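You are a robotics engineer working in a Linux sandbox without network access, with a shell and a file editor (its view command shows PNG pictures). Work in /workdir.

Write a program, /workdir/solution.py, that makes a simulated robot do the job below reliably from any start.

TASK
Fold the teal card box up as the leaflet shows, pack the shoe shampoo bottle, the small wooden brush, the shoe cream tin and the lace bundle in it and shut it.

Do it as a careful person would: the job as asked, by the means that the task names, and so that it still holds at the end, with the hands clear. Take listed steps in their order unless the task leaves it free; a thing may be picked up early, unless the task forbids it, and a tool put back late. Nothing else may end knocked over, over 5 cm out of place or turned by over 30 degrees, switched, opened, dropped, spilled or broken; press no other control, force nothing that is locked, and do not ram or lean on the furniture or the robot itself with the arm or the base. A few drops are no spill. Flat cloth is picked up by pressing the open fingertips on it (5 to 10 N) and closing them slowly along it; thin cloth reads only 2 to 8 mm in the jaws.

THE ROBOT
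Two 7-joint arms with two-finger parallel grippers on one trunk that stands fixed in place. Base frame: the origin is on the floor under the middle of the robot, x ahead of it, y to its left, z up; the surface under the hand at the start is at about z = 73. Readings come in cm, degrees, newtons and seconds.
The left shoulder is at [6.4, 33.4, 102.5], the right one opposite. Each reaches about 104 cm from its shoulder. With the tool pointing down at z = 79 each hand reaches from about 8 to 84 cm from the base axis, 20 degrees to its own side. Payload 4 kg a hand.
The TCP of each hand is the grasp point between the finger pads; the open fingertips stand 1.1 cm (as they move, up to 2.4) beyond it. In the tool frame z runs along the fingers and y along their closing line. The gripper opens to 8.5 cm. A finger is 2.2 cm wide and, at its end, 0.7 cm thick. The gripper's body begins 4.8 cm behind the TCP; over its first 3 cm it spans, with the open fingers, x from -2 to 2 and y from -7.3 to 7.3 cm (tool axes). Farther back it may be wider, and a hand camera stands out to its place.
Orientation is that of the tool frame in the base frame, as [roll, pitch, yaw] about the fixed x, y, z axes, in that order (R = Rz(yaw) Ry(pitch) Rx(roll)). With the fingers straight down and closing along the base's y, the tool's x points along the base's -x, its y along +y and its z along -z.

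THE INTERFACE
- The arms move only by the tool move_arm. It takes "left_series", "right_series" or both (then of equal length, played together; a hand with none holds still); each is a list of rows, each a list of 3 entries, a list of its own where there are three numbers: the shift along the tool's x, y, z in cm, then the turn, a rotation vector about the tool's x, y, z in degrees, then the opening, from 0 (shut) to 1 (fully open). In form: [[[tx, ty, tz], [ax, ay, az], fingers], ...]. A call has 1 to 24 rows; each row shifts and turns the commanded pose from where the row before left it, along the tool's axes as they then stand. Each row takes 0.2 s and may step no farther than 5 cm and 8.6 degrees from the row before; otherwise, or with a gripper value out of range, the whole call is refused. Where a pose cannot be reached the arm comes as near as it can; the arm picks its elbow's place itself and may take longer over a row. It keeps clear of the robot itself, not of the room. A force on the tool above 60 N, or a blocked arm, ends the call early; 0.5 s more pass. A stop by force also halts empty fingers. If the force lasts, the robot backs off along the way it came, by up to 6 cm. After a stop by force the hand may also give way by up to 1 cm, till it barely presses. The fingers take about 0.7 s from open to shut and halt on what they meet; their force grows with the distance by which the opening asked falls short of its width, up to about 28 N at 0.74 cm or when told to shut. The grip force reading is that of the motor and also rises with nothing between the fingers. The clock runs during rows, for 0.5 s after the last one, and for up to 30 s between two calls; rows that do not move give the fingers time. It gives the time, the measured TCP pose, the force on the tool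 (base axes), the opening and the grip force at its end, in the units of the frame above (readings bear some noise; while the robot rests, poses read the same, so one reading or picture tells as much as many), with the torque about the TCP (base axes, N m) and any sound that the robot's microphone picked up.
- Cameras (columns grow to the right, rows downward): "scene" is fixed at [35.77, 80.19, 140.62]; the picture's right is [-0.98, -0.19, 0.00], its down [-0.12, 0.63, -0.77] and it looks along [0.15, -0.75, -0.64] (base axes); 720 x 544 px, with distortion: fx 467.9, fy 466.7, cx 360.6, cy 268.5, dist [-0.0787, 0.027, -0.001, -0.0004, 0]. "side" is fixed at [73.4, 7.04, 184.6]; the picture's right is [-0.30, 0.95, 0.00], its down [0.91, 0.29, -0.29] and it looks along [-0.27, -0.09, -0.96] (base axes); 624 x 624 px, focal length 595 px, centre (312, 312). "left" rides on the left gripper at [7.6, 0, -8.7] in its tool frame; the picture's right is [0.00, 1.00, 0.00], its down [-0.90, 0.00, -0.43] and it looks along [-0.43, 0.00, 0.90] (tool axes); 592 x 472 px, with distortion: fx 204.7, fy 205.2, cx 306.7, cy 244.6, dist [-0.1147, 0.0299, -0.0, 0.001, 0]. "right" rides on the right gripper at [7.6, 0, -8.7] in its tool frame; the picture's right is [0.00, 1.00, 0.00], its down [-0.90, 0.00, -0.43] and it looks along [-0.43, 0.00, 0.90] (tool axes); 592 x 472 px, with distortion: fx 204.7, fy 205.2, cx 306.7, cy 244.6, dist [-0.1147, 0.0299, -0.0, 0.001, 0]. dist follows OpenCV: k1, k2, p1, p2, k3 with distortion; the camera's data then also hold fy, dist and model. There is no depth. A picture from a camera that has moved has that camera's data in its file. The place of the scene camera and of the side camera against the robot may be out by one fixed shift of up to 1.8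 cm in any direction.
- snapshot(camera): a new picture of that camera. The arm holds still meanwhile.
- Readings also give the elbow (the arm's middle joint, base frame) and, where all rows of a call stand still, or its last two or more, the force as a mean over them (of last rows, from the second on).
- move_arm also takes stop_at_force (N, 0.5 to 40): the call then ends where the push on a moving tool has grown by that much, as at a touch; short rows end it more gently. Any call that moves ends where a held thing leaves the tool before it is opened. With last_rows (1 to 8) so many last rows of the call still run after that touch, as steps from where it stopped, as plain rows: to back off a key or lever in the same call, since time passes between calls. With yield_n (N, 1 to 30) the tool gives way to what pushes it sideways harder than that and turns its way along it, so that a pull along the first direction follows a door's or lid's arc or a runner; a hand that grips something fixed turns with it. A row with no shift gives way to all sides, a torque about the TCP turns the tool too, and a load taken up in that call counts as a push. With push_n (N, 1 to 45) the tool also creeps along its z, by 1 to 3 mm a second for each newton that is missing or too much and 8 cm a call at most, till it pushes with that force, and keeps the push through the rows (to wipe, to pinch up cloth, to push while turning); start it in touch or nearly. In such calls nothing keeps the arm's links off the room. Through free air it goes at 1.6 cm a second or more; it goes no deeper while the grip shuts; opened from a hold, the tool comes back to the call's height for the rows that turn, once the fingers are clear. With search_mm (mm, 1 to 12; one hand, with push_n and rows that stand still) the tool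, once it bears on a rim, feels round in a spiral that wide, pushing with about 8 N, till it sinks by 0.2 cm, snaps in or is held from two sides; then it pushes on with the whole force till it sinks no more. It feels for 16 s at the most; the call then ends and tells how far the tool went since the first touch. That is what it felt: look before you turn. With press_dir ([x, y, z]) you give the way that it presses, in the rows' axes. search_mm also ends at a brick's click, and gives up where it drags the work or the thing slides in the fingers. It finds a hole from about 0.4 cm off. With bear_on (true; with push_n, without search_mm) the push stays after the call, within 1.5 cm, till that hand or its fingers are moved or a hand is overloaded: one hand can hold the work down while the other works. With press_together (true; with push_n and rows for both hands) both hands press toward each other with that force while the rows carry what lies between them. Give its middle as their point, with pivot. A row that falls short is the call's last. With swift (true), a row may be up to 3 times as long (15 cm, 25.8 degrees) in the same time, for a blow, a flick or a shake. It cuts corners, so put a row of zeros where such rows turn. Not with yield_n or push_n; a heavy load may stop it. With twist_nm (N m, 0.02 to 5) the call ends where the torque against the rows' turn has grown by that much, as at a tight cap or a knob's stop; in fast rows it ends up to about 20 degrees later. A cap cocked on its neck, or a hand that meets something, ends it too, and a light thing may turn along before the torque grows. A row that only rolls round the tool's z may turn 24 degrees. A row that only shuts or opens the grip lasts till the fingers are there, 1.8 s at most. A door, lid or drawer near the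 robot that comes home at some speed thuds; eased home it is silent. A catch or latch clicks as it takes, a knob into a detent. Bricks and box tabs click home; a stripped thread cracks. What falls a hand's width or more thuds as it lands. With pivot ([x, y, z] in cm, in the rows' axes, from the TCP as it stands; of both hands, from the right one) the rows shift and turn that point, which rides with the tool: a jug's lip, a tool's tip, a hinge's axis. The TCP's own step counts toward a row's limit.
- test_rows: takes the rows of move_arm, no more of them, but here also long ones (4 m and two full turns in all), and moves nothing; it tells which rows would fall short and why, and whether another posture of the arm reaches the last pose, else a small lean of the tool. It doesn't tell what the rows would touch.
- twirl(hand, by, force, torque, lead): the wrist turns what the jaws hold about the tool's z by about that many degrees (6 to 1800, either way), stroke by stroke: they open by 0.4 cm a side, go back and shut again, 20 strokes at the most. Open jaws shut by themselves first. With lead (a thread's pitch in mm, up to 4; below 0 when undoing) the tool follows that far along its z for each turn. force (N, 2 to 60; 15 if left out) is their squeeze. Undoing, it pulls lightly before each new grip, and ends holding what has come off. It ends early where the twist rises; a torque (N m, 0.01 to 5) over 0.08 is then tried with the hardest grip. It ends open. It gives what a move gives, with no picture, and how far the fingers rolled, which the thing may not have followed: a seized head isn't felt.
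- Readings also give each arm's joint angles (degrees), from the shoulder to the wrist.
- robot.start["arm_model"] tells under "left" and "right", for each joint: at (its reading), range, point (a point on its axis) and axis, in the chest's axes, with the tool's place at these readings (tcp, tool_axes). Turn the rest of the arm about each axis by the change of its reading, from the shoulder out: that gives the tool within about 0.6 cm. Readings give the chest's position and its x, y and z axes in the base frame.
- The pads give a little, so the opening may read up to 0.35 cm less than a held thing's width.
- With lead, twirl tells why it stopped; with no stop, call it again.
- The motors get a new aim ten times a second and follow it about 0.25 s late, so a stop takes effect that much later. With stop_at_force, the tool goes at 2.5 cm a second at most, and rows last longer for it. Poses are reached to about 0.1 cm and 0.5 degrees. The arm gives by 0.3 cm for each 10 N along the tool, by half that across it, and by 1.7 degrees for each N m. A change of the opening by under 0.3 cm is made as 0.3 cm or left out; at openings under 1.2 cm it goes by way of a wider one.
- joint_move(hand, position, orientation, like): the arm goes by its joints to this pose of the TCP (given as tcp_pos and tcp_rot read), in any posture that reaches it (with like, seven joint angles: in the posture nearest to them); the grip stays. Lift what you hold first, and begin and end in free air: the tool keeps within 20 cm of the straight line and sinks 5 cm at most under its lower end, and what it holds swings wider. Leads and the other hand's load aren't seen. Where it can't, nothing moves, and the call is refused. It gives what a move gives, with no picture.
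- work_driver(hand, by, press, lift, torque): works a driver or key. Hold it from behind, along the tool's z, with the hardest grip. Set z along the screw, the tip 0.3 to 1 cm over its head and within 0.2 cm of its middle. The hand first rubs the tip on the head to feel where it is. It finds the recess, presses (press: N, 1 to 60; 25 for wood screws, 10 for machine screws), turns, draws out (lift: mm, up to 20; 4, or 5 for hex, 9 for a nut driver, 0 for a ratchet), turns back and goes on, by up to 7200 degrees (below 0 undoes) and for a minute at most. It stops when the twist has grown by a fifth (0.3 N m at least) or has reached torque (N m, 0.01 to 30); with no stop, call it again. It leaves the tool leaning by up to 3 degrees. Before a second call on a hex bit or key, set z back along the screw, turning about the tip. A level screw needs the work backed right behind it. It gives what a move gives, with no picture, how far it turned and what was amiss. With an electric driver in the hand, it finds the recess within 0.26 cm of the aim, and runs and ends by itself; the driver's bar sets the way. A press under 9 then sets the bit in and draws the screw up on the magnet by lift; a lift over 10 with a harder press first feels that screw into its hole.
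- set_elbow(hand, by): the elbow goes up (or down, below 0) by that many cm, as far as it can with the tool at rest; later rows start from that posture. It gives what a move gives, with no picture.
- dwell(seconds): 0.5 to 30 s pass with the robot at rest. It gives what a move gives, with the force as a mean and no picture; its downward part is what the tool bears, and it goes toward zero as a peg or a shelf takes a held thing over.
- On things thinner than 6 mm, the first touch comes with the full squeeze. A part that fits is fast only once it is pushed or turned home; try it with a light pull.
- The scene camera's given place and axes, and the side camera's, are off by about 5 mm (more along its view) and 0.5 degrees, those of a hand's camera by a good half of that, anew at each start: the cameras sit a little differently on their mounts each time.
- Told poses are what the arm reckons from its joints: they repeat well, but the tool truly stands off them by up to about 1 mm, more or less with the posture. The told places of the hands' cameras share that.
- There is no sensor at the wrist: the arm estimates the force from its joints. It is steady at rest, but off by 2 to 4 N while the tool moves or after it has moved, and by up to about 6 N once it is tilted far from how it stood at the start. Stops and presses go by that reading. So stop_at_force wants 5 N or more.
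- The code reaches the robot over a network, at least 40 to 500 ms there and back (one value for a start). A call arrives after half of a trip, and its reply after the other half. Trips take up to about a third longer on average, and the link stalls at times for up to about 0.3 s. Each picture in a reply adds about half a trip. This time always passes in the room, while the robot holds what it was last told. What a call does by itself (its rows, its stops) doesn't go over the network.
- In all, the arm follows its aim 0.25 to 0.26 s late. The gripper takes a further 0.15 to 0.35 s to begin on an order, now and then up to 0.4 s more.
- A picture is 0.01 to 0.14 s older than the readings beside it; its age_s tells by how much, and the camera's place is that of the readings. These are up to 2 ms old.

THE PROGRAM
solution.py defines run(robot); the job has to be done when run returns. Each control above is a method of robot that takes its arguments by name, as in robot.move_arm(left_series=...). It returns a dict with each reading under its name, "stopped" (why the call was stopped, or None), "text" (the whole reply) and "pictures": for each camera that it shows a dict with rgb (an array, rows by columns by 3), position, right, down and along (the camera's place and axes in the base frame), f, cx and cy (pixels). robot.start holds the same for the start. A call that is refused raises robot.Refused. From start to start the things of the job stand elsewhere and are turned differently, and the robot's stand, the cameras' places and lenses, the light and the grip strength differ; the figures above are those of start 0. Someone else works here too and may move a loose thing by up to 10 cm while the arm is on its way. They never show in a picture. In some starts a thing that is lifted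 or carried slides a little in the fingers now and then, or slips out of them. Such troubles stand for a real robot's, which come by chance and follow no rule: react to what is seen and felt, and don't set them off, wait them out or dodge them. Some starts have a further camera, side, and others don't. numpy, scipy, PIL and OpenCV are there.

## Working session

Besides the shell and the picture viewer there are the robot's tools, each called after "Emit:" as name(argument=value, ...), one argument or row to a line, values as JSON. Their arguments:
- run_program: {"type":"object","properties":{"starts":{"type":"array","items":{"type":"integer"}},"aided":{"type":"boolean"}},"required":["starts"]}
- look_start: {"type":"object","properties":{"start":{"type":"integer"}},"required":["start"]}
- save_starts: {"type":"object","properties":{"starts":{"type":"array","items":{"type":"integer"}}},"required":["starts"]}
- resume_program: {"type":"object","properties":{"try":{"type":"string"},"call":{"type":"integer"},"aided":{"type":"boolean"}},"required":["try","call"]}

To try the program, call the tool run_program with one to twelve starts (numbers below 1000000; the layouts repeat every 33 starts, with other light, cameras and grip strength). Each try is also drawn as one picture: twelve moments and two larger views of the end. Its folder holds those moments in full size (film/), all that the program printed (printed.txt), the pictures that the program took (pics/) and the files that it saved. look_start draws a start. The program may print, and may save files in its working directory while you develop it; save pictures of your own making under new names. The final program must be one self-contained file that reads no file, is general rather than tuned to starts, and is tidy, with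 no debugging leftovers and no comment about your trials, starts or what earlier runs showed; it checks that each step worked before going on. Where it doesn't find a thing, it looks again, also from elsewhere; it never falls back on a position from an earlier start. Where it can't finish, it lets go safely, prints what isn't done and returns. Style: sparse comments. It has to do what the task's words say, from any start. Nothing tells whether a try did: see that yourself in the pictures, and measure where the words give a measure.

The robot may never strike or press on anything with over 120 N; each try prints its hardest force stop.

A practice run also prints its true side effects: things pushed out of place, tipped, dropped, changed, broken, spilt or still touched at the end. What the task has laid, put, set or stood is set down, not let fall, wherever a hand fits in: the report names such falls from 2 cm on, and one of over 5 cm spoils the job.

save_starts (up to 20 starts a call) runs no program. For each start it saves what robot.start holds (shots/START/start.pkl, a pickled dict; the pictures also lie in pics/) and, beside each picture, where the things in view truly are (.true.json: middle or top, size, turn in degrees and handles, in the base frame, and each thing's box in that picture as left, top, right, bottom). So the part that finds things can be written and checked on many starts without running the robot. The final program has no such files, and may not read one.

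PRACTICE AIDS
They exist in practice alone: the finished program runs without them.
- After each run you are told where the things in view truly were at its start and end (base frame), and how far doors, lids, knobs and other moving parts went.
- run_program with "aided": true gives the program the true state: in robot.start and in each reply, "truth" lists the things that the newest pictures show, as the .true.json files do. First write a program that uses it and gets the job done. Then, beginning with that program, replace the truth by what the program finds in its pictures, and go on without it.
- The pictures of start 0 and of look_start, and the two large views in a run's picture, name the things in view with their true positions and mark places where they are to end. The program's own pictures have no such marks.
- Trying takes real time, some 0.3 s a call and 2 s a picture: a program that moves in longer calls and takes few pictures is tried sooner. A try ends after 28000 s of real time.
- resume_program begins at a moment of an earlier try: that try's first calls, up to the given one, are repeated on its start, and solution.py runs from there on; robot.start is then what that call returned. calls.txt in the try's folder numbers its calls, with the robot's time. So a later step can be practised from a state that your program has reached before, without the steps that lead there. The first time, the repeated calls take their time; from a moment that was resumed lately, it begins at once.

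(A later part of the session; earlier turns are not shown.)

```bash
cd /workdir; cat src/d_arms.py src/e_job.py
```

```text
def finger_reach(width):
    """How far the fingertips stand beyond the TCP at this opening."""
    return 2.36 - 1.26 * (max(width - 0.8, 0.0) / 7.7) ** 2.15


def bearing(hand, point):
    return math.degrees(math.atan2(point[1] - SHOULDER[hand][1], point[0] - SHOULDER[hand][0]))


def distance(hand, point):
    return math.hypot(point[0] - SHOULDER[hand][0], point[1] - SHOULDER[hand][1])


class Pose:
    """A hand: the point between its fingertips, the heading of its camera, the lean of its wrist, its opening."""

    def __init__(self, tip, heading, lean=(0.0, 0.0), width=0.0):
        self.tip = np.array(tip, float)
        self.heading = float(heading)
        self.lean = np.array(lean, float)
        self.width = float(width)

    def but(self, **changes):
        return Pose(**{**vars(self), **changes})

    def raised(self, by):
        return self.but(tip=self.tip + UP * by)

    def above(self, height):
        return self.raised(max(TABLE + height - self.tip[2], 0))

    def axes(self):
        return turn([-self.lean[1], self.lean[0], 0]) @ turn([0, 0, self.heading]) @ np.diag([1.0, -1.0, -1.0])

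    def tcp(self):
        return self.tip - self.axes()[:, 2] * finger_reach(self.width)

    def wrist(self):
        return self.tcp() - self.axes()[:, 2] * 31.0

    def stretch(self, hand):
        return np.linalg.norm(self.wrist() - SHOULDER[hand])

    def reachable(self, hand):
        """The same pose, leaning toward the shoulder as far as the arm's length calls for."""
        pose = self
        while pose.stretch(hand) > 68.5 and np.linalg.norm(pose.lean) < 50:
            pose = pose.but(lean=pose.lean - 2 * way(bearing(hand, self.tip))[:2])
        return pose

    def toward(self, goal, part):
        return Pose(*(a + (b - a) * part for a, b in zip(vars(self).values(), vars(goal).values())))


def pressing(point, toward, lean, heading):
    """Shut fingers that lean toward a direction and touch the point with their lowest edge."""
    half = 1.1 * abs(cos(heading - toward)) + 0.55 * abs(sin(heading - toward))
    return Pose(point + UP * half * sin(lean), heading, lean * way(toward)[:2])


class Arms:
    """Moves the hands through absolute poses and keeps the commanded ones."""

    def __init__(self, robot):
        self.robot = robot
        self.read = dict(robot.start)
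        self.aim = {}
        self.loaded = False
        self.clicks = 0
        for hand in HANDS:
            pose = self.actual(hand, min(self.width(hand), FULL))
            roll = self.read[hand + '_joint angles'][6]
            guess = bearing(hand, pose.tip) + (roll if hand == 'right' else -roll)
            self.aim[hand] = pose.but(heading=guess + wrap(pose.heading - guess))

    def actual(self, hand, width=None):
        width = self.width(hand) if width is None else width
        axes = Rotation.from_euler('xyz', self.read[hand + '_tcp_rot'], degrees=True).as_matrix()
        back = -axes[:, 2]
        side = math.hypot(back[0], back[1])
        lean = back[:2] / max(side, 1e-9) * math.degrees(math.atan2(side, back[2]))
        flat = turn([lean[1], -lean[0], 0]) @ axes
        heading = math.degrees(math.atan2(flat[1, 0], flat[0, 0]))
        if hand in self.aim:
            heading = self.aim[hand].heading + wrap(heading - self.aim[hand].heading)
        return Pose(np.array(self.read[hand + '_tcp_pos']) + axes[:, 2] * finger_reach(width), heading, lean, width)

    def force(self, hand):
        return np.array(self.read[hand + '_wrist_force'], float)

    def width(self, hand):
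        return self.read[hand + '_width']

    def steps(self, hand, poses, speed):
        out, last = [], self.aim[hand]
        for pose in poses:
            middle = bearing(hand, pose.wrist())
            pose = pose.but(heading=middle + wrap(pose.heading - middle))
            swing = math.hypot(pose.heading - last.heading, np.linalg.norm(pose.lean - last.lean))
            count = max(1, math.ceil(np.linalg.norm(pose.tip - last.tip) / (0.2 * speed) - 1e-6),
                        math.ceil(np.linalg.norm(pose.tcp() - last.tcp()) / 4.5), math.ceil(swing / 7.5))
            while any(self.too_long(last.toward(pose, i / count), last.toward(pose, (i + 1) / count)) for i in range(count)):
                count += 1
            out += [last.toward(pose, (i + 1) / count) for i in range(count)]
            last = pose
        return out

    def too_long(self, last, pose):
        shift, swing, _ = self.row(last, pose)
        return np.linalg.norm(shift) > 4.9 or np.linalg.norm(swing) > 8.5

    @staticmethod
    def row(last, pose):
        axes = last.axes()
        return [(axes.T @ (pose.tcp() - last.tcp())).tolist(), rotvec(axes.T @ pose.axes()).tolist(),
                float(np.clip(pose.width / FULL, 0, 1))]

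    def take(self, reply):
        self.read.update(reply)
        self.clicks += sum(line.count('click') for line in reply['text'].splitlines() if line.startswith('heard'))

    def move(self, paths, speed=22.0, settle=0, **options):
        """Plays a list of poses for each hand, and raises Trouble where that is stopped or falls short."""
        steps = {hand: self.steps(hand, poses, speed) for hand, poses in paths.items()}
        steps = {hand: s + s[-1:] * settle for hand, s in steps.items()}
        restarts = 0
        while any(steps.values()):
            count = min(max(map(len, steps.values())), 24)
            part = {hand: (s + s[-1:] * count)[:count] for hand, s in steps.items() if s}
            self.take(self.robot.move_arm(**options, **{
                hand + '_series': [self.row(*pair) for pair in zip([self.aim[hand]] + s, s)] for hand, s in part.items()}))
            text = self.read['text']
            reason = self.read['stopped'] or next((s for s in text.splitlines() if 'out of reach' in s), None)
            for hand, s in part.items():
                self.aim[hand] = self.actual(hand, s[-1].width) if reason else s[-1]
            if not reason:
                steps = {hand: s[count:] for hand, s in steps.items()}
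                continue
            row = re.search(r'stopped in row (\d+).*held thing left', text)
            if self.loaded or not row or restarts > 5:
                raise Trouble(reason)
            restarts += 1
            steps = {hand: self.steps(hand, steps[hand][min(int(row.group(1)), len(steps[hand])) - 1:], speed) for hand in part}

    def go(self, hand, *poses, **options):
        self.move({hand: list(poses)}, **options)

    def travel(self, goals, height=10.0, settle=1):
        """Takes each hand up, across and down to its goal."""
        paths = {}
        for hand, goal in goals.items():
            paths[hand] = [self.aim[hand].above(height), goal.above(height), goal]
        self.move(paths, settle=settle)

    def wait(self, seconds):
        self.take(self.robot.dwell(seconds=seconds))

    def picture(self, camera):
        return self.robot.snapshot(camera=camera)['pictures'][camera]


class Bench:
    """What is known of the table, the tray and the box, and the moves that all steps share."""

    def __init__(self, robot):
        self.robot = robot
        self.arms = Arms(robot)
        self.corrections = {hand: np.zeros(6) for hand in HANDS}
        self.box = self.edge = self.tray = None
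        self.latched = False
        self.holding = None
        self.bent = {}

    def view(self, camera):
        return View(camera, self.arms.picture(camera), self.corrections.get(camera, np.zeros(6)))

    def overlook(self, hand, point, heading, height=20.0):
        """A pose whose camera has the point in the free half of its picture."""
        tip = np.array([*point[:2], TABLE + height]) - way(heading) * 6
        return Pose(tip, heading, width=FULL).reachable(hand)

    def rest(self, hand):
        return Pose((min(self.edge + 8, 46), 52 if hand == 'left' else -20, TABLE + 22), 0)

    def survey(self):
        """Finds the blank, the table's edge and the tray, and measures how the hands' cameras sit."""
        arms = self.arms
        views = [View(hand, self.robot.start['pictures'][hand]) for hand in HANDS]
        for x, y in ((50, 25), (42, 10), (58, 35), (None, None)):
            self.box, self.edge = find_blank(views), find_edge(views)
            if self.box and self.edge:
                break
            if x is None:
                raise Trouble('the blank or the edge of the table is nowhere to be seen')
            arms.travel({'left': self.overlook('left', (x, y), -90, 28), 'right': self.overlook('right', (x, y - 45), 90, 28)}, 24)
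            views = [self.view(hand) for hand in HANDS]
        for attempt in range(3):
            middle = self.box.point(0, 8, 0)
            beside = (self.edge + 20 + 6 * attempt, -26 - 5 * attempt)
            views = []
            for left, right in ((-90, (beside, 0, 24)), (90, ((self.edge + 10, middle[1] - 22), 90, 16))):
                arms.travel({'left': self.overlook('left', middle + (0, 8, 0), left, 19),
                             'right': self.overlook('right', *right)}, 16, settle=2)
                views += [self.view(hand) for hand in HANDS]
            self.tray = find_tray(views[1::2]) or self.tray
            self.edge = find_edge(views) or self.edge
            first, last = find_blank(views[:1]), find_blank(views[2:3])
            self.box = last or first or self.box
            if first and last and np.linalg.norm(first.origin - last.origin) < 1.2 and abs(wrap(first.yaw - last.yaw)) < 2:
                self.box = fit_box(views, last, corrections=self.corrections)
                if self.tray:
                    return
        if not self.tray:
            raise Trouble('the tray is nowhere to be seen')

    def look(self, *hands, unsure=None, ranges=None):
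        """Updates the box from the hands' cameras. Gives how far it had moved."""
        fixed = ('front', 'top', 'inner') if self.latched else ()
        loose = {name: 3.0 for name, angle in self.box.folds.items() if angle and name not in fixed}
        loose.update({name: 15.0 for name in [*(unsure or ()), *(ranges or ())]})
        found = locate([self.view(hand) for hand in hands], self.box, loose, ranges)
        if not found:
            raise Trouble('lost sight of the box')
        moved = np.linalg.norm(found.origin - self.box.origin) + abs(wrap(found.yaw - self.box.yaw)) / 4
        self.box = found
        return moved

    def approach(self, goals, cameras, height=10.0):
        """Brings the hands over their places on the box, following it if it has been moved meanwhile."""
        for _ in range(4):
            self.arms.travel(goals(), height)
            if self.look(*cameras) < 1.5:
                return
        raise Trouble('the box does not stay in place')

    def withdraw(self):
        """Opens the fingers where they are and lifts both hands clear."""
        arms = self.arms
        arms.loaded = False
        self.holding = None
        for hand in sorted(HANDS, key=lambda hand: -arms.width(hand)):
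            pose = arms.actual(hand)
            if pose.tip[2] > TABLE + 15:
                continue
            if pose.width > 0.15:
                pose = pose.but(width=min(max(pose.width + 1, 6), FULL)).raised(0.3)
            for path, settle in (([pose], 3), ([pose.above(16)], 0)):
                try:
                    arms.go(hand, *path, speed=12, settle=settle)
                except Trouble:
                    pass

    def inspect(self, ranges=None):
        """Looks the whole box over, from elsewhere if need be."""
        arms = self.arms
        height = 16 + 23 * sin(min(self.box.folds['back'], 90)) * 0.7
        arms.travel({'right': self.rest('right')}, height, settle=0)
        for heading, shift in ((90, 0), (-90, 8), (0, 0)):
            arms.travel({'left': self.overlook('left', self.box.point(0, 3, 0) + (0, shift, 0), heading, height + 4)}, height)
            try:
                return self.look('left', ranges=ranges)
            except Trouble:
                continue
        raise Trouble('lost sight of the box')

    def attempt(self, what, action, done, ranges=None, tries=4):
        """Runs a step until it is seen to have worked."""
        for count in range(tries):
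            if done():
                return
            try:
                action(count)
            except Trouble as trouble:
                print(f'{what}: {trouble}')
                self.withdraw()
                self.inspect(ranges)
        if not done():
            raise Trouble(f'could not {what}')

    def hold(self, hand, pose, force):
        """Presses shut fingers on the card with this force."""
        arms = self.arms
        arms.go(hand, pose.raised(1.3), settle=1)
        free, z = arms.force(hand)[2], 0.3 - 0.035 * force
        for _ in range(3):
            arms.go(hand, pose.raised(z), speed=4, settle=1)
            miss = force - (arms.force(hand)[2] - free)
            if miss < 4:
                return
            z -= 0.04 * miss

    def tray_side(self, low, high):
        """The largest y that the tray takes up between these two x."""
        rim = [self.tray.point(13.75 * a, 6.25 * b, 0) for t in np.linspace(-1, 1, 21)
               for a, b in ((t, 1), (t, -1), (1, t), (-1, t))]
        return max(y - 2 * max(low - x, x - high, 0) for x, y, _ in rim)

    def slide(self, name, route):
        """Pinches a standing wall and leads the box along a route of (x, y, yaw, tilt)."""
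        arms = self.arms
        depth = -0.34 if name == 'front' else 0.1

        def grip(box, z, width, tilt=0.0):
            crease = box.crease(name)
            r = 0.15 + (depth - 0.15) * cos(tilt) + z * sin(tilt)
            return crease.pose((r, 0, z * cos(tilt) + (0.2 - depth) * sin(tilt)), facing, (tilt, 0), width)

        end = self.box.moved(*route[-1][:3])
        facing = min((90, -90), key=lambda d: max(
            abs(wrap(box.crease(name).yaw + d - bearing('left', box.crease(name).origin))) for box in (self.box, end)))
        self.approach(lambda: {'left': grip(self.box, 10, 4.5)}, ['left'])
        arms.go('left', grip(self.box, 3, 4.5))
        arms.go('left', grip(self.box, 3, 0), settle=4)
        if not 0.15 < arms.width('left') < 1.6:
            raise Trouble('the wall is not between the fingers')
        last, path = np.array([*self.box.origin[:2], self.box.yaw, 0.0]), []
        for place in np.array(route, float):
            place[2] = last[2] + wrap(place[2] - last[2])
            count = math.ceil(max(np.linalg.norm(place[:2] - last[:2]) / 1.6, abs(place[2:] - last[2:]).max() / 4, 1))
            for x, y, yaw, tilt in np.linspace(last, place, count + 1)[1:]:
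                path.append(grip(self.box.moved(x, y, yaw), 3, 0, tilt))
            last = place
        arms.loaded = True
        try:
            arms.go('left', *path, settle=1)
        finally:
            arms.loaded = False
            here = arms.actual('left')
            yaw = here.heading - facing - PANELS[name].outward
            origin = here.tip - Box(0, 0, yaw).crease(name).point(depth, 0, 0)
            self.box = self.box.moved(*origin[:2], wrap(yaw))
        arms.go('left', grip(end, 3, 4.5), settle=3)
        arms.go('left', grip(end, 13, 4.5), settle=1)
        self.look('left')
```

```bash
cd /workdir; cat src/f_fold.py; cat dev/m2.py dev/mk.py dev/trace.py
```

```text
LENGTH = {'side': 5.8, 'wing': 5.1, 'inner': 6.05, 'flap': 5.3}


def curl(wall, inner, along, out=0.0):
    """A point of the inner wall in the front crease's axes, with both walls at these slopes."""
    middle = (wall + inner) / 2
    return (5.81 * cos(wall) + 0.68 * cos(middle) + along * cos(inner) + out * sin(inner),
            0.15 + 5.81 * sin(wall) + 0.68 * sin(middle) + along * sin(inner) - out * cos(inner))


class Folder(Bench):
    """The steps of the leaflet."""

    def lid_left(self):
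        return cos(self.box.yaw) > 0

    def drag_goal(self):
        x = self.edge + 11
        if self.lid_left():
            return Frame(x, max(self.tray_side(x - 17, x + 17) + 26.5, 16), 0)
        return Frame(x, max(self.tray_side(x - 11, x + 11) + 41.5, self.tray_side(x - 17, x + 17) + 35, 18), 180)

    def placed(self):
        goal = self.drag_goal()
        dx, dy, _ = self.box.origin - goal.origin
        return abs(dx) < 1.4 and -1.5 < dy < 3 and abs(wrap(self.box.yaw - goal.yaw)) < 3.5

    def drag(self, _):
        """Moves the flat blank toward its place under two fingertips, which slip a little as they go."""
        arms = self.arms
        goal = self.drag_goal()
        spots = dict(zip(HANDS if self.lid_left() else HANDS[::-1], (26, -18)))

        def strokes():
            box, out = self.box, {}
            far = max(np.linalg.norm(goal.point(0, y, 0) - box.point(0, y, 0)) for y in spots.values())
            part = min(1, 13 / far)
            aim = Frame(*(box.origin + (goal.origin - box.origin) * part)[:2], box.yaw + wrap(goal.yaw - box.yaw) * part)
            for hand, y in spots.items():
                while box.point(0, y, 0)[0] < self.edge + 3 and abs(y) > 8:
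                    y *= 0.9
                shift = aim.point(0, y, 0) - box.point(0, y, 0)
                start = box.point(0, y, 0) - box.axes[:, 0] * 0.3 * (shift @ box.axes[:, 0])
                ends = start, np.maximum(start + shift * 1.45, (self.edge + 3, -100, 0))
                lean = math.degrees(math.asin(np.clip((max(distance(hand, p) for p in ends) - 67) / 33.4, 0, 0.75)))
                out[hand] = [pressing(p, bearing(hand, start) + 180, lean, bearing(hand, start)) for p in ends]
            return out, int(4 + far * part * 1.2)

        self.approach(lambda: {hand: s[0].raised(9) for hand, s in strokes()[0].items()}, HANDS, 8)
        if self.placed():
            return
        lines, count = strokes()
        arms.move({hand: [start.raised(1.2)] for hand, (start, _) in lines.items()})
        arms.move({hand: [start.raised(-0.1)] for hand, (start, _) in lines.items()}, speed=3, settle=1)
        arms.move({hand: [start.toward(end, (i + 1) / count).raised(-0.1) for i in range(count)]
                   for hand, (start, end) in lines.items()}, settle=1)
        arms.move({hand: [arms.aim[hand].raised(10)] for hand in HANDS}, settle=1)
        shifts = [(end.tip - start.tip) / 1.45 for start, end in lines.values()]
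        ends = [self.box.point(0, y, 0) + shift for y, shift in zip(spots.values(), shifts)]
        along = ends[0] - ends[1]
        middle = (18 * ends[0] + 26 * ends[1]) / 44
        self.box = self.box.moved(*middle[:2], math.degrees(math.atan2(along[1], along[0])) - 90)
        self.look(*HANDS)

    def pry(self, hand, crease, length, y, heading, count):
        """Lifts a flat panel a little, by the friction of a finger pushed against its cut edge."""
        arms = self.arms

        def at(r, z):
            return crease.pose((r + 0.55, y, z), heading, (2, 0))

        inward = cos(crease.yaw - bearing(hand, crease.origin))
        deeper = 0.08 * (count % 2)
        arms.go(hand, at(length + 0.6, 0.8), settle=1)
        arms.go(hand, at(length + 0.6, -0.2 - deeper), speed=3)
        push, z = 1.9, min(-0.1, -0.15 - 0.45 * inward) - deeper
        arms.go(hand, at(length, -0.12 - 0.1 * max(inward, 0) - deeper), at(length - push, z), speed=2)
        z += 0.5
        arms.go(hand, at(length - push, z), speed=0.6, settle=1)
        for _ in range(2):
            miss = 18 - arms.force(hand) @ crease.axes[:, 0]
            if miss < 2:
                break
            if miss > 12:
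                raise Trouble('the finger slipped over the edge of the card')
            push += 0.12 * miss
            z -= 0.022 * inward * miss
            arms.go(hand, at(length - push, z), speed=2, settle=1)
        arms.go(hand, *[at(length * cos(t) - push, z + (length - 0.5) * (sin(t) - sin(3))) for t in range(5, 39, 3)])
        if arms.force(hand) @ crease.axes[:, 0] < 6:
            raise Trouble('the card slipped off the finger')
        arms.go(hand, at(length + 1.2, 3.5), speed=8)

    def stand(self, hand, name, y, heading, count):
        """Stands a flat panel of the held blank up, and ends with it pinched."""
        arms = self.arms
        length = LENGTH[name if isinstance(name, str) else name[0]]

        def crease():
            return self.box.at(0, -15.3, -90) if name == 'inner' else self.box.crease(name)

        def at(r, z, width=6.5, lean=5):
            return crease().pose((r - width / 2, y, z + width / 2 * sin(lean)), heading, (lean, 0), width)

        if self.box.folds[name] < 20:
            self.look(hand)
            self.pry(hand, crease(), length, y, heading, count)
            self.box.folds[name] = 14.0
        arms.go(hand, at(length + 1.0, 9), settle=3)
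        self.look(hand)
        scale = length / 5.8
        arms.go(hand, at(length + 1.0, 3))
        arms.go(hand, at(length + 1.0, 0.2), speed=10)
        arms.go(hand, *[at(r * scale, z * scale) for r, z in
                        ((4.7, 0.2), (4.5, 1.0), (4.2, 1.7), (3.8, 2.3), (3.2, 2.8), (2.4, 3.1))], speed=2.5)
        arms.go(hand, at(1.0, 3.5 * scale, 3, 0), at(0.15, 3.6 * scale, 0, 0), speed=3, settle=3)
        if not 0.12 < arms.width(hand) < 0.8:
            raise Trouble('the card is not between the fingers')
        self.box.folds[name] = 45.0

    def bend_over(self, hand, name, y, heading, top, seconds):
        """Creases a panel well past upright, since card springs back."""
        arms = self.arms
        crease, length = self.box.crease(name), LENGTH[name[0]]
        radius = length - 0.9

        def at(r, z):
            return crease.pose((r - 1.25, y, z), heading, width=2.5)

        def bent(angle):
            return at(radius * cos(angle) + 0.15 * sin(angle), 0.15 + radius * sin(angle) - 0.15 * cos(angle))

        arms.go(hand, at(0.6, length * 0.62), settle=2)
        arms.go(hand, *map(bent, [*range(90, top, 6), top]), settle=1)
        extra = 0
        for _ in range(3):
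            lag = arms.actual(hand).tip[2] - bent(top).tip[2]
            if lag < 0.25:
                break
            extra = min(extra + lag * 0.7, 1.0)
            arms.go(hand, bent(top).raised(-extra), settle=4)
        arms.go(hand, bent(top).raised(-0.4 * extra))
        arms.wait(seconds)
        arms.go(hand, *map(bent, range(top, 90, -10)), at(1.25, radius), at(1.25, 10), at(4, 13), settle=1)
        self.box.folds[name] = top * 0.58

    def fold_up(self, name, count):
        """Folds a side or a lid wing up with one hand while the other holds the blank down."""
        arms = self.arms
        kind = name[0]
        outside = self.box.crease(name).point(LENGTH[kind] + 2, 0, 0)
        hand = 'left' if distance('left', outside) > 26 else 'right'
        holder = OTHER[hand]
        sign = math.copysign(1, self.box.crease(name).axes[1, 1])
        if hand == 'left':
            pry_y, bend_y, hold_y, toward = (1, 1, -1, -90) if kind == 'side' else (0, 2.5, -2, -90)
        else:
            pry_y, bend_y, hold_y, toward = (0, 0, 0, 20) if kind == 'side' else (-2, -2, -1, 20)

        def held():
            spot = self.box.crease(name).point(-abs(PANELS[name].hinge[0]), hold_y * sign, 0)
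            return pressing(spot, toward, 35 if kind == 'side' else 38, toward)

        def hover():
            return self.box.crease(name).pose((LENGTH[kind] + 1.2, pry_y * sign, 10), 90 * sign)

        if hand == 'right':
            self.approach(lambda: {holder: held().raised(11)}, [holder])
            self.approach(lambda: {hand: hover()}, [hand])
        else:
            arms.travel({hand: hover(), holder: self.rest(holder).toward(held().raised(11), 0.7)}, settle=0)
            self.approach(lambda: {hand: hover(), holder: held().raised(11)}, [hand])
        self.hold(holder, held(), 32)
        self.stand(hand, name, pry_y * sign, 90 * sign, count)
        more = 8 if self.bent.get(name) else 0
        self.bend_over(hand, name, bend_y * sign, 90 * sign, (150 if kind == 'side' else 162) + more, 5 + more)
        self.bent[name] = True
        if kind == 'side':
            self.box.folds.update({('ear', name[1], end): -10.0 for end in (1, -1)})
        self.look(hand, unsure=[name] + [('ear', name[1], end) for end in (1, -1) if kind == 'side'])
        arms.go(holder, arms.aim[holder].raised(12))
        if hand == 'right':
            arms.travel({'right': self.rest('right')}, settle=0)

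    def fold_ear(self, name, _):
        arms = self.arms
        _, side, end = name
        slope = min(self.box.folds['side', side], 90)
        up = np.array([side * cos(slope), 0, sin(slope)])
        inward = np.array([-side * sin(slope), 0, cos(slope)])
        away = bearing('left', self.box.point(side * 10, end * 9, 0))
        heading = min((90, 270), key=lambda d: abs(wrap(self.box.yaw + d + side * end * 69 - away)))
        begin = float(np.clip(self.box.folds[name], -20, 90))

        def at(angle, width, height=3.2):
            point = np.array([side * 10.15, end * 8.82, 0.15]) + up * height + 4.3 * (
                cos(angle) * np.array([0, end, 0]) + sin(angle) * inward)
            return self.box.pose(point, heading + side * end * angle, (side * (90 - slope), 0), width)

        def held():
            return pressing(self.box.point(-side * 6, -19 if self.lid_left() else 19, 0), -90, 35, -90)

        if self.holding == side:
            self.approach(lambda: {'left': at(begin, 6, 10.5)}, ['left'])
        else:
            self.approach(lambda: {'left': at(begin, 6, 10.5), 'right': held().raised(11)}, ['left'])
            self.hold('right', held(), 15)
            self.look('left')
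        self.holding = None
        arms.go('left', at(begin, 6))
        arms.go('left', at(begin, 0), speed=2, settle=4)
        if not 0.12 < arms.width('left') < 0.8:
            raise Trouble('the ear is not between the fingers')
        arms.go('left', *[at(angle, 0) for angle in np.linspace(begin, 150, math.ceil((150 - begin) / 6) + 1)[1:]], settle=1)
        arms.wait(4.5)
        arms.go('left', *[at(angle, 0) for angle in range(144, 83, -6)])
        arms.go('left', at(84, 3), settle=3)
        arms.go('left', at(84, 3, 11), settle=1)
        self.box.folds[name] = 84.0
        self.look('left', unsure=[name])
        self.holding = side

    def roll_front(self, count):
        """Raises the front wall, rolls the inner wall over the ears and presses its tabs home."""
        arms = self.arms
        hand = 'right' if self.lid_left() else 'left'
        holder = OTHER[hand]
        sign = 1 if self.lid_left() else -1
        heading = 90 * sign

        def held():
            return pressing(self.box.point(0, 3, 0), self.box.yaw + 90, 35, self.box.yaw + 90 - heading)

        def at(r, z, width, lean=0):
            return self.box.crease('front').pose(
                (r - width / 2 * cos(lean), 0, z + width / 2 * sin(lean)), heading, (lean, 0), width)

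        self.holding = None
        flat = self.box.folds['front'] < 20
        self.approach(lambda: {hand: at(13.4, 10 if flat else 14, 0), holder: held().raised(13)}, [hand], 12)
        self.hold(holder, held(), 30)
        if flat:
            self.stand(hand, 'inner', 0, heading, count)
            arms.go(hand, *[at(*curl(wall, 90, 3.3), 0) for wall in range(5, 51, 5)], speed=5)
            arms.go(hand, at(*curl(50, 90, 3.3, 0.15), 2), settle=2)
            arms.go(hand, *[at(*curl(wall, inner, 4.2, 0.15), 2)
                            for wall, inner in ((60, 112), (75, 131), (90, 149), (90, 165), (88, 182))], speed=4)
            arms.go(hand, at(-3.5, 9, 2), at(1, 10, 2), at(3, 13, 2), speed=8)
            self.box.folds.update({'front': 45.0, 'top': 2.0, 'inner': 41.0})
        arms.go(hand, at(11.5, 11, 5.5, 20), settle=1)
        self.look(hand, unsure=['front', 'inner'])
        arms.go(hand, at(11.5, 9, 5.5, 45), at(11.5, 4.9, 5.5, 45))
        arms.go(hand, *[at(*place) for place in (
            (7, 4.9, 5.5, 45), (3.9, 4.9, 5.5, 45), (2, 4.5, 5.5, 45), (0.3, 4.1, 5.5, 45), (0.15, 4.1, 5.0, 30),
            (0.15, 4.1, 4.5, 15), (0.15, 3.9, 4.0, 0))], speed=3, settle=1)
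        for z, width in ((2.4, 3.5), (1.7, 2.2), (1.7, 1.2)):
            arms.go(hand, at(0.15, z, width), speed=3, settle=1)
        self.box.folds.update({'front': 90.0, 'top': 50.0, 'inner': 124.0})
        crease = self.box.crease('front')
        cage = crease.pose((-0.45, 2 * sign, 1.9), heading, (0, 15 * sign), 1.5)
        arms.go(hand, crease.pose((-0.45, 0, 1.9), heading, width=1.5), cage, speed=3, settle=2)

        def press(z):
            return crease.pose((-0.6, -5 * sign, z), heading, (-20, -20 * sign))

        arms.go(holder, arms.aim[holder].raised(13), press(14), press(7.9), settle=1)
        arms.clicks = 0
        for z in (4.5, 4.2, 3.9):
            arms.go(holder, press(z), speed=2, settle=1)
            for width in (1.2, 0, 1.3):
                arms.go(hand, cage.but(width=width), settle=5)
            if arms.clicks >= 2 or arms.force(holder)[2] > 48:
                break
        arms.go(holder, press(14))
        arms.go(hand, cage.but(width=6.5), settle=4)
        arms.move({hand: [cage.but(width=6.5).raised(11)], holder: [self.rest(holder)]}, settle=1)
        if not arms.clicks:
            raise Trouble('the tabs did not click home')
        self.latched = True
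        self.box.folds.update({'front': 90.0, 'top': 88.0, 'inner': 92.0})
        self.box.folds.update({(kind, side, *end): 89.0 for side in (1, -1) for kind, end in (('side', ()), ('ear', (-1,)))})
        self.look(hand)

    def lid_place(self):
        x = self.edge + 11.5
        return x, max(self.tray_side(x - 14, x + 14) + 14, 4)

    def lid_ready(self):
        dx, dy = self.box.origin[:2] - self.lid_place()
        return abs(dx) < 1.5 and abs(dy) < 2.5 and abs(wrap(self.box.yaw)) < 5

    def turn_box(self, _):
        """Brings the box beside the tray with its lid pointing away from it."""
        route = [(*self.lid_place(), 0, 0)]
        if abs(wrap(self.box.yaw)) > 40:
            x = min(self.edge + 18, 55.5)
            y = max(SHOULDER['left'][1] - math.sqrt(68 ** 2 - (x + 11.7) ** 2), self.tray_side(x - 15, x + 15) + 19, 4)
            route = [(x, y, yaw, 15) for yaw in (135, 90, 45) if yaw < self.box.yaw % 360 - 10]
            route = [(*self.box.origin[:2], self.box.yaw, 15), *route, (self.lid_place()[0], y, 15, 15), (*self.lid_place(), 0, 0)]
        self.arms.travel({'right': self.rest('right').but(tip=(self.edge + 4, -30, TABLE + 22))}, settle=0)
        self.slide('front', route)

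    def fold_tray(self):
        """Leaflet steps 2 to 5."""
        self.attempt('lay the blank straight', self.drag, self.placed, tries=10)
        near = -1 if self.lid_left() else 1
        for side in (near, -near):
            name = ('side', side)
            self.attempt('fold a side up', lambda count: self.fold_up(name, count),
                         lambda: self.box.folds[name] > 83, {name: (0, 96)}, 6)
        self.attempt('make room for the ears', lambda _: self.slide(('side', -near), [(47.5, *self.box.origin[1:2], self.box.yaw, 0)]),
                     lambda: self.box.origin[0] > 45.5)
        for side in (near, -near):
            for end in (1, -1):
                name = ('ear', side, end)
                self.attempt('fold an ear in', lambda count: self.fold_ear(name, count),
                             lambda: self.box.folds[name] > 70, {name: (-24, 96)})
        self.attempt('lock the front wall', self.roll_front, lambda: self.latched, {'front': (0, 90), 'inner': (0, 120)}, 6)
        self.attempt('move the box beside the tray', self.turn_box, self.lid_ready)


def run(robot):
    job = spied(robot, Folder)
    try:
        if not RESUME: job.survey()
        job.fold_tray()
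    except (Trouble, Enough) as e:
        print('GAVE UP', e)
    finish(job)
#!/usr/bin/env python3
"""mk.py main.py [run_folder call] -> solution.py with tracer"""
import sys,glob,pickle,base64,py_compile
s=''.join(open(f).read() for f in sorted(glob.glob('/workdir/src/[a-y]_*.py')))
first,res=0,''
if len(sys.argv)>2:
    first=int(sys.argv[3]); res=base64.b64encode(pickle.dumps(pickle.load(open(glob.glob('/workdir/runs/%s*/states.pkl'%sys.argv[2])[0],'rb'))[first])).decode()
s+='FIRST=%d\nRESUME=%r\n'%(first,res)+open('/workdir/dev/trace.py').read()+open(sys.argv[1]).read()
open('/workdir/solution.py','w').write(s); py_compile.compile('/workdir/solution.py',doraise=True); print('built')

# ---- development tracer (never in the final program) ----
import sys, pickle, base64, time
LOG = open('trace.txt', 'w')
TRUE = {('side', -1): 'left side', ('side', 1): 'right side', ('ear', -1, -1): 'left front ear', ('ear', 1, -1): 'right front ear',
        ('ear', -1, 1): 'left back ear', ('ear', 1, 1): 'right back ear', 'front': 'front wall', 'top': 'wall top', 'inner': 'inner wall',
        'back': 'back wall', 'lid': 'lid', ('wing', -1): 'left lid wing', ('wing', 1): 'right lid wing', 'flap': 'lid flap'}
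AB = dict(zip(TRUE, 'LS RS lfe rfe lbe rbe FW WT IW BW LID lw rw FL'.split()))
class Spy:
    def __init__(self, robot):
        self.r, self.start, self.Refused, self.n, self.t, self.truth = robot, robot.start, robot.Refused, FIRST, robot.start.get('t', 0), {}
        self.last = {}; self.job = None; self.see(robot.start)
    def see(self, reply):
        T = reply.get('truth') or []
        if isinstance(T, dict): T = T.get('things', [])
        self.now = {t['name'].replace('teal card box ', ''): t for t in T}
        self.truth.update(self.now)
    def __getattr__(self, name):
        def call(**k):
            reply = getattr(self.r, name)(**k); self.n += 1; self.t = reply.get('t', self.t); self.see(reply)
            for line in reply.get('text', '').split('\n'):
                if line.startswith(('stopped in', 'heard')) or 'out of reach' in line: log('  ! ' + line[:200])
            return reply
        return call
def log(s):
    print('%d %.0f %s' % (SPY.n, SPY.t, s), file=LOG, flush=True)
def caller():
    f = sys._getframe(2)
    while f.f_code.co_name in ('go', 'travel', '_move', 'approach', '_look', '<lambda>'): f = f.f_back
    return '%s:%d' % (f.f_code.co_name, f.f_lineno)
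def changes():
    out = ''
    for k, n in TRUE.items():
        if n in SPY.now and abs(SPY.now[n]['now'] - SPY.last.get(k, 0)) > 1.5:
            SPY.last[k] = SPY.now[n]['now']; out += ' %s=%.0f' % (AB[k], SPY.last[k])
    b = SPY.now.get('teal card box')
    if b:
        v = np.array([*b['centre'], b['yaw'] / 4, b['tilt'] / 4])
        if abs(v - SPY.last.get('box', 0)).max() > 0.25:
            SPY.last['box'] = v; out += ' [%.1f %.1f %.1f y%.0f t%.0f]' % (*b['centre'], b['yaw'], b['tilt'])
    return out
def true_yaw():
    d = SPY.now; b = d['teal card box']; c = np.array(b['centre'][:2]); ys = []
    for n, off in (('front wall', 90), ('back wall', -90), ('left side', 180), ('right side', 0)):
        if n in d:
            v = np.array(d[n]['pivot'][:2]) - c; ys.append(wrap(math.degrees(math.atan2(v[1], v[0])) + off - b['yaw']))
    return b['yaw'] + (0.7 * np.mean(ys) if ys else 0)
_move0, _look0, _att0, _view0 = Arms.move, Bench.look, Bench.attempt, Bench.view
def _move(self, paths, *a, **k):
    who = caller()
    try: _move0(self, paths, *a, **k)
    finally:
        s = ''; box = SPY.job.box if SPY.job and SPY.job.box else Frame(0, 0, 0)
        for h in HANDS:
            F = self.force(h) @ box.axes
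            if h in paths or abs(F).max() > 45:
                s += ' %s(%.1f %.1f %.2f|%.0f %.0f %.0f|w%.1f)' % (h[0], *box.local(self.actual(h).tip), *F, self.width(h))
        log(who + s + changes())
LOOKS = []
def _look(self, *hands, **k):
    who = caller(); before = self.box; n0 = SPY.n; t0 = time.process_time()
    try:
        r = _look0(self, *hands, **k)
    except Trouble:
        log('LOOK FAILED %s %s' % (who, changes())); raise
    finally:
        LOOKS.append(dict(n=n0, hands=hands, k=k, box=(*before.origin[:2], before.yaw, dict(before.folds)), cor=dict(self.corrections), latched=self.latched, truth=SPY.now))
        pickle.dump(LOOKS, open('looks.pkl', 'wb'))
    b = self.box; s = ''
    if 'teal card box' in SPY.now:
        s = 'err %.2f %.2f %.1f' % (*(b.origin[:2] - SPY.now['teal card box']['centre'][:2]), wrap(b.yaw - true_yaw()))
        s += ''.join(' %s%+.0f' % (AB[p], b.folds[p] - SPY.now[n]['now']) for p, n in TRUE.items() if n in SPY.now and abs(b.folds[p] - SPY.now[n]['now']) > 2.5)
    log('LOOK %s %s seen %.0f sh %.2f wr %.3f db %.2f %s cpu%.1f' % (who, hands[0][0], b.seen, b.share, b.wrong, b.doubt, s, time.process_time() - t0))
    return r
def state(job):
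    d = {k: v for k, v in vars(job).items() if k not in ('robot', 'arms', 'box', 'tray')}
    d['box'] = job.box and (*job.box.origin[:2], job.box.yaw, job.box.folds); d['tray'] = job.tray and (*job.tray.origin[:2], job.tray.yaw)
    d['aim'] = {h: vars(p) for h, p in job.arms.aim.items()}
    return d
STATES = {}; FAILS = []; MAXFAIL = 3
class Enough(Exception): pass
def _att(self, what, action, done, *a, **k):
    def act(count):
        STATES[SPY.n] = pickle.loads(pickle.dumps(state(self))); pickle.dump(STATES, open('states.pkl', 'wb'))
        log('== %s %d' % (what, count))
        if count and 'straight' not in what:
            FAILS.append(what)
            if len(FAILS) > MAXFAIL: raise Enough(what)
        return action(count)
    return _att0(self, what, act, done, *a, **k)
Arms.move, Bench.look, Bench.attempt = _move, _look, _att
def spied(robot, cls):
    global SPY
    SPY = Spy(robot); job = SPY.job = cls(SPY)
    if RESUME:
        d = pickle.loads(base64.b64decode(RESUME))
        job.arms.aim = {h: Pose(**v) for h, v in d.pop('aim').items()}
        job.box, job.tray = Box(*d.pop('box')), Frame(*d.pop('tray')); vars(job).update(d)
    return job
def finish(job):
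    STATES[SPY.n] = state(job); pickle.dump(STATES, open('states.pkl', 'wb')); print('end', SPY.n, SPY.t, FAILS)
```

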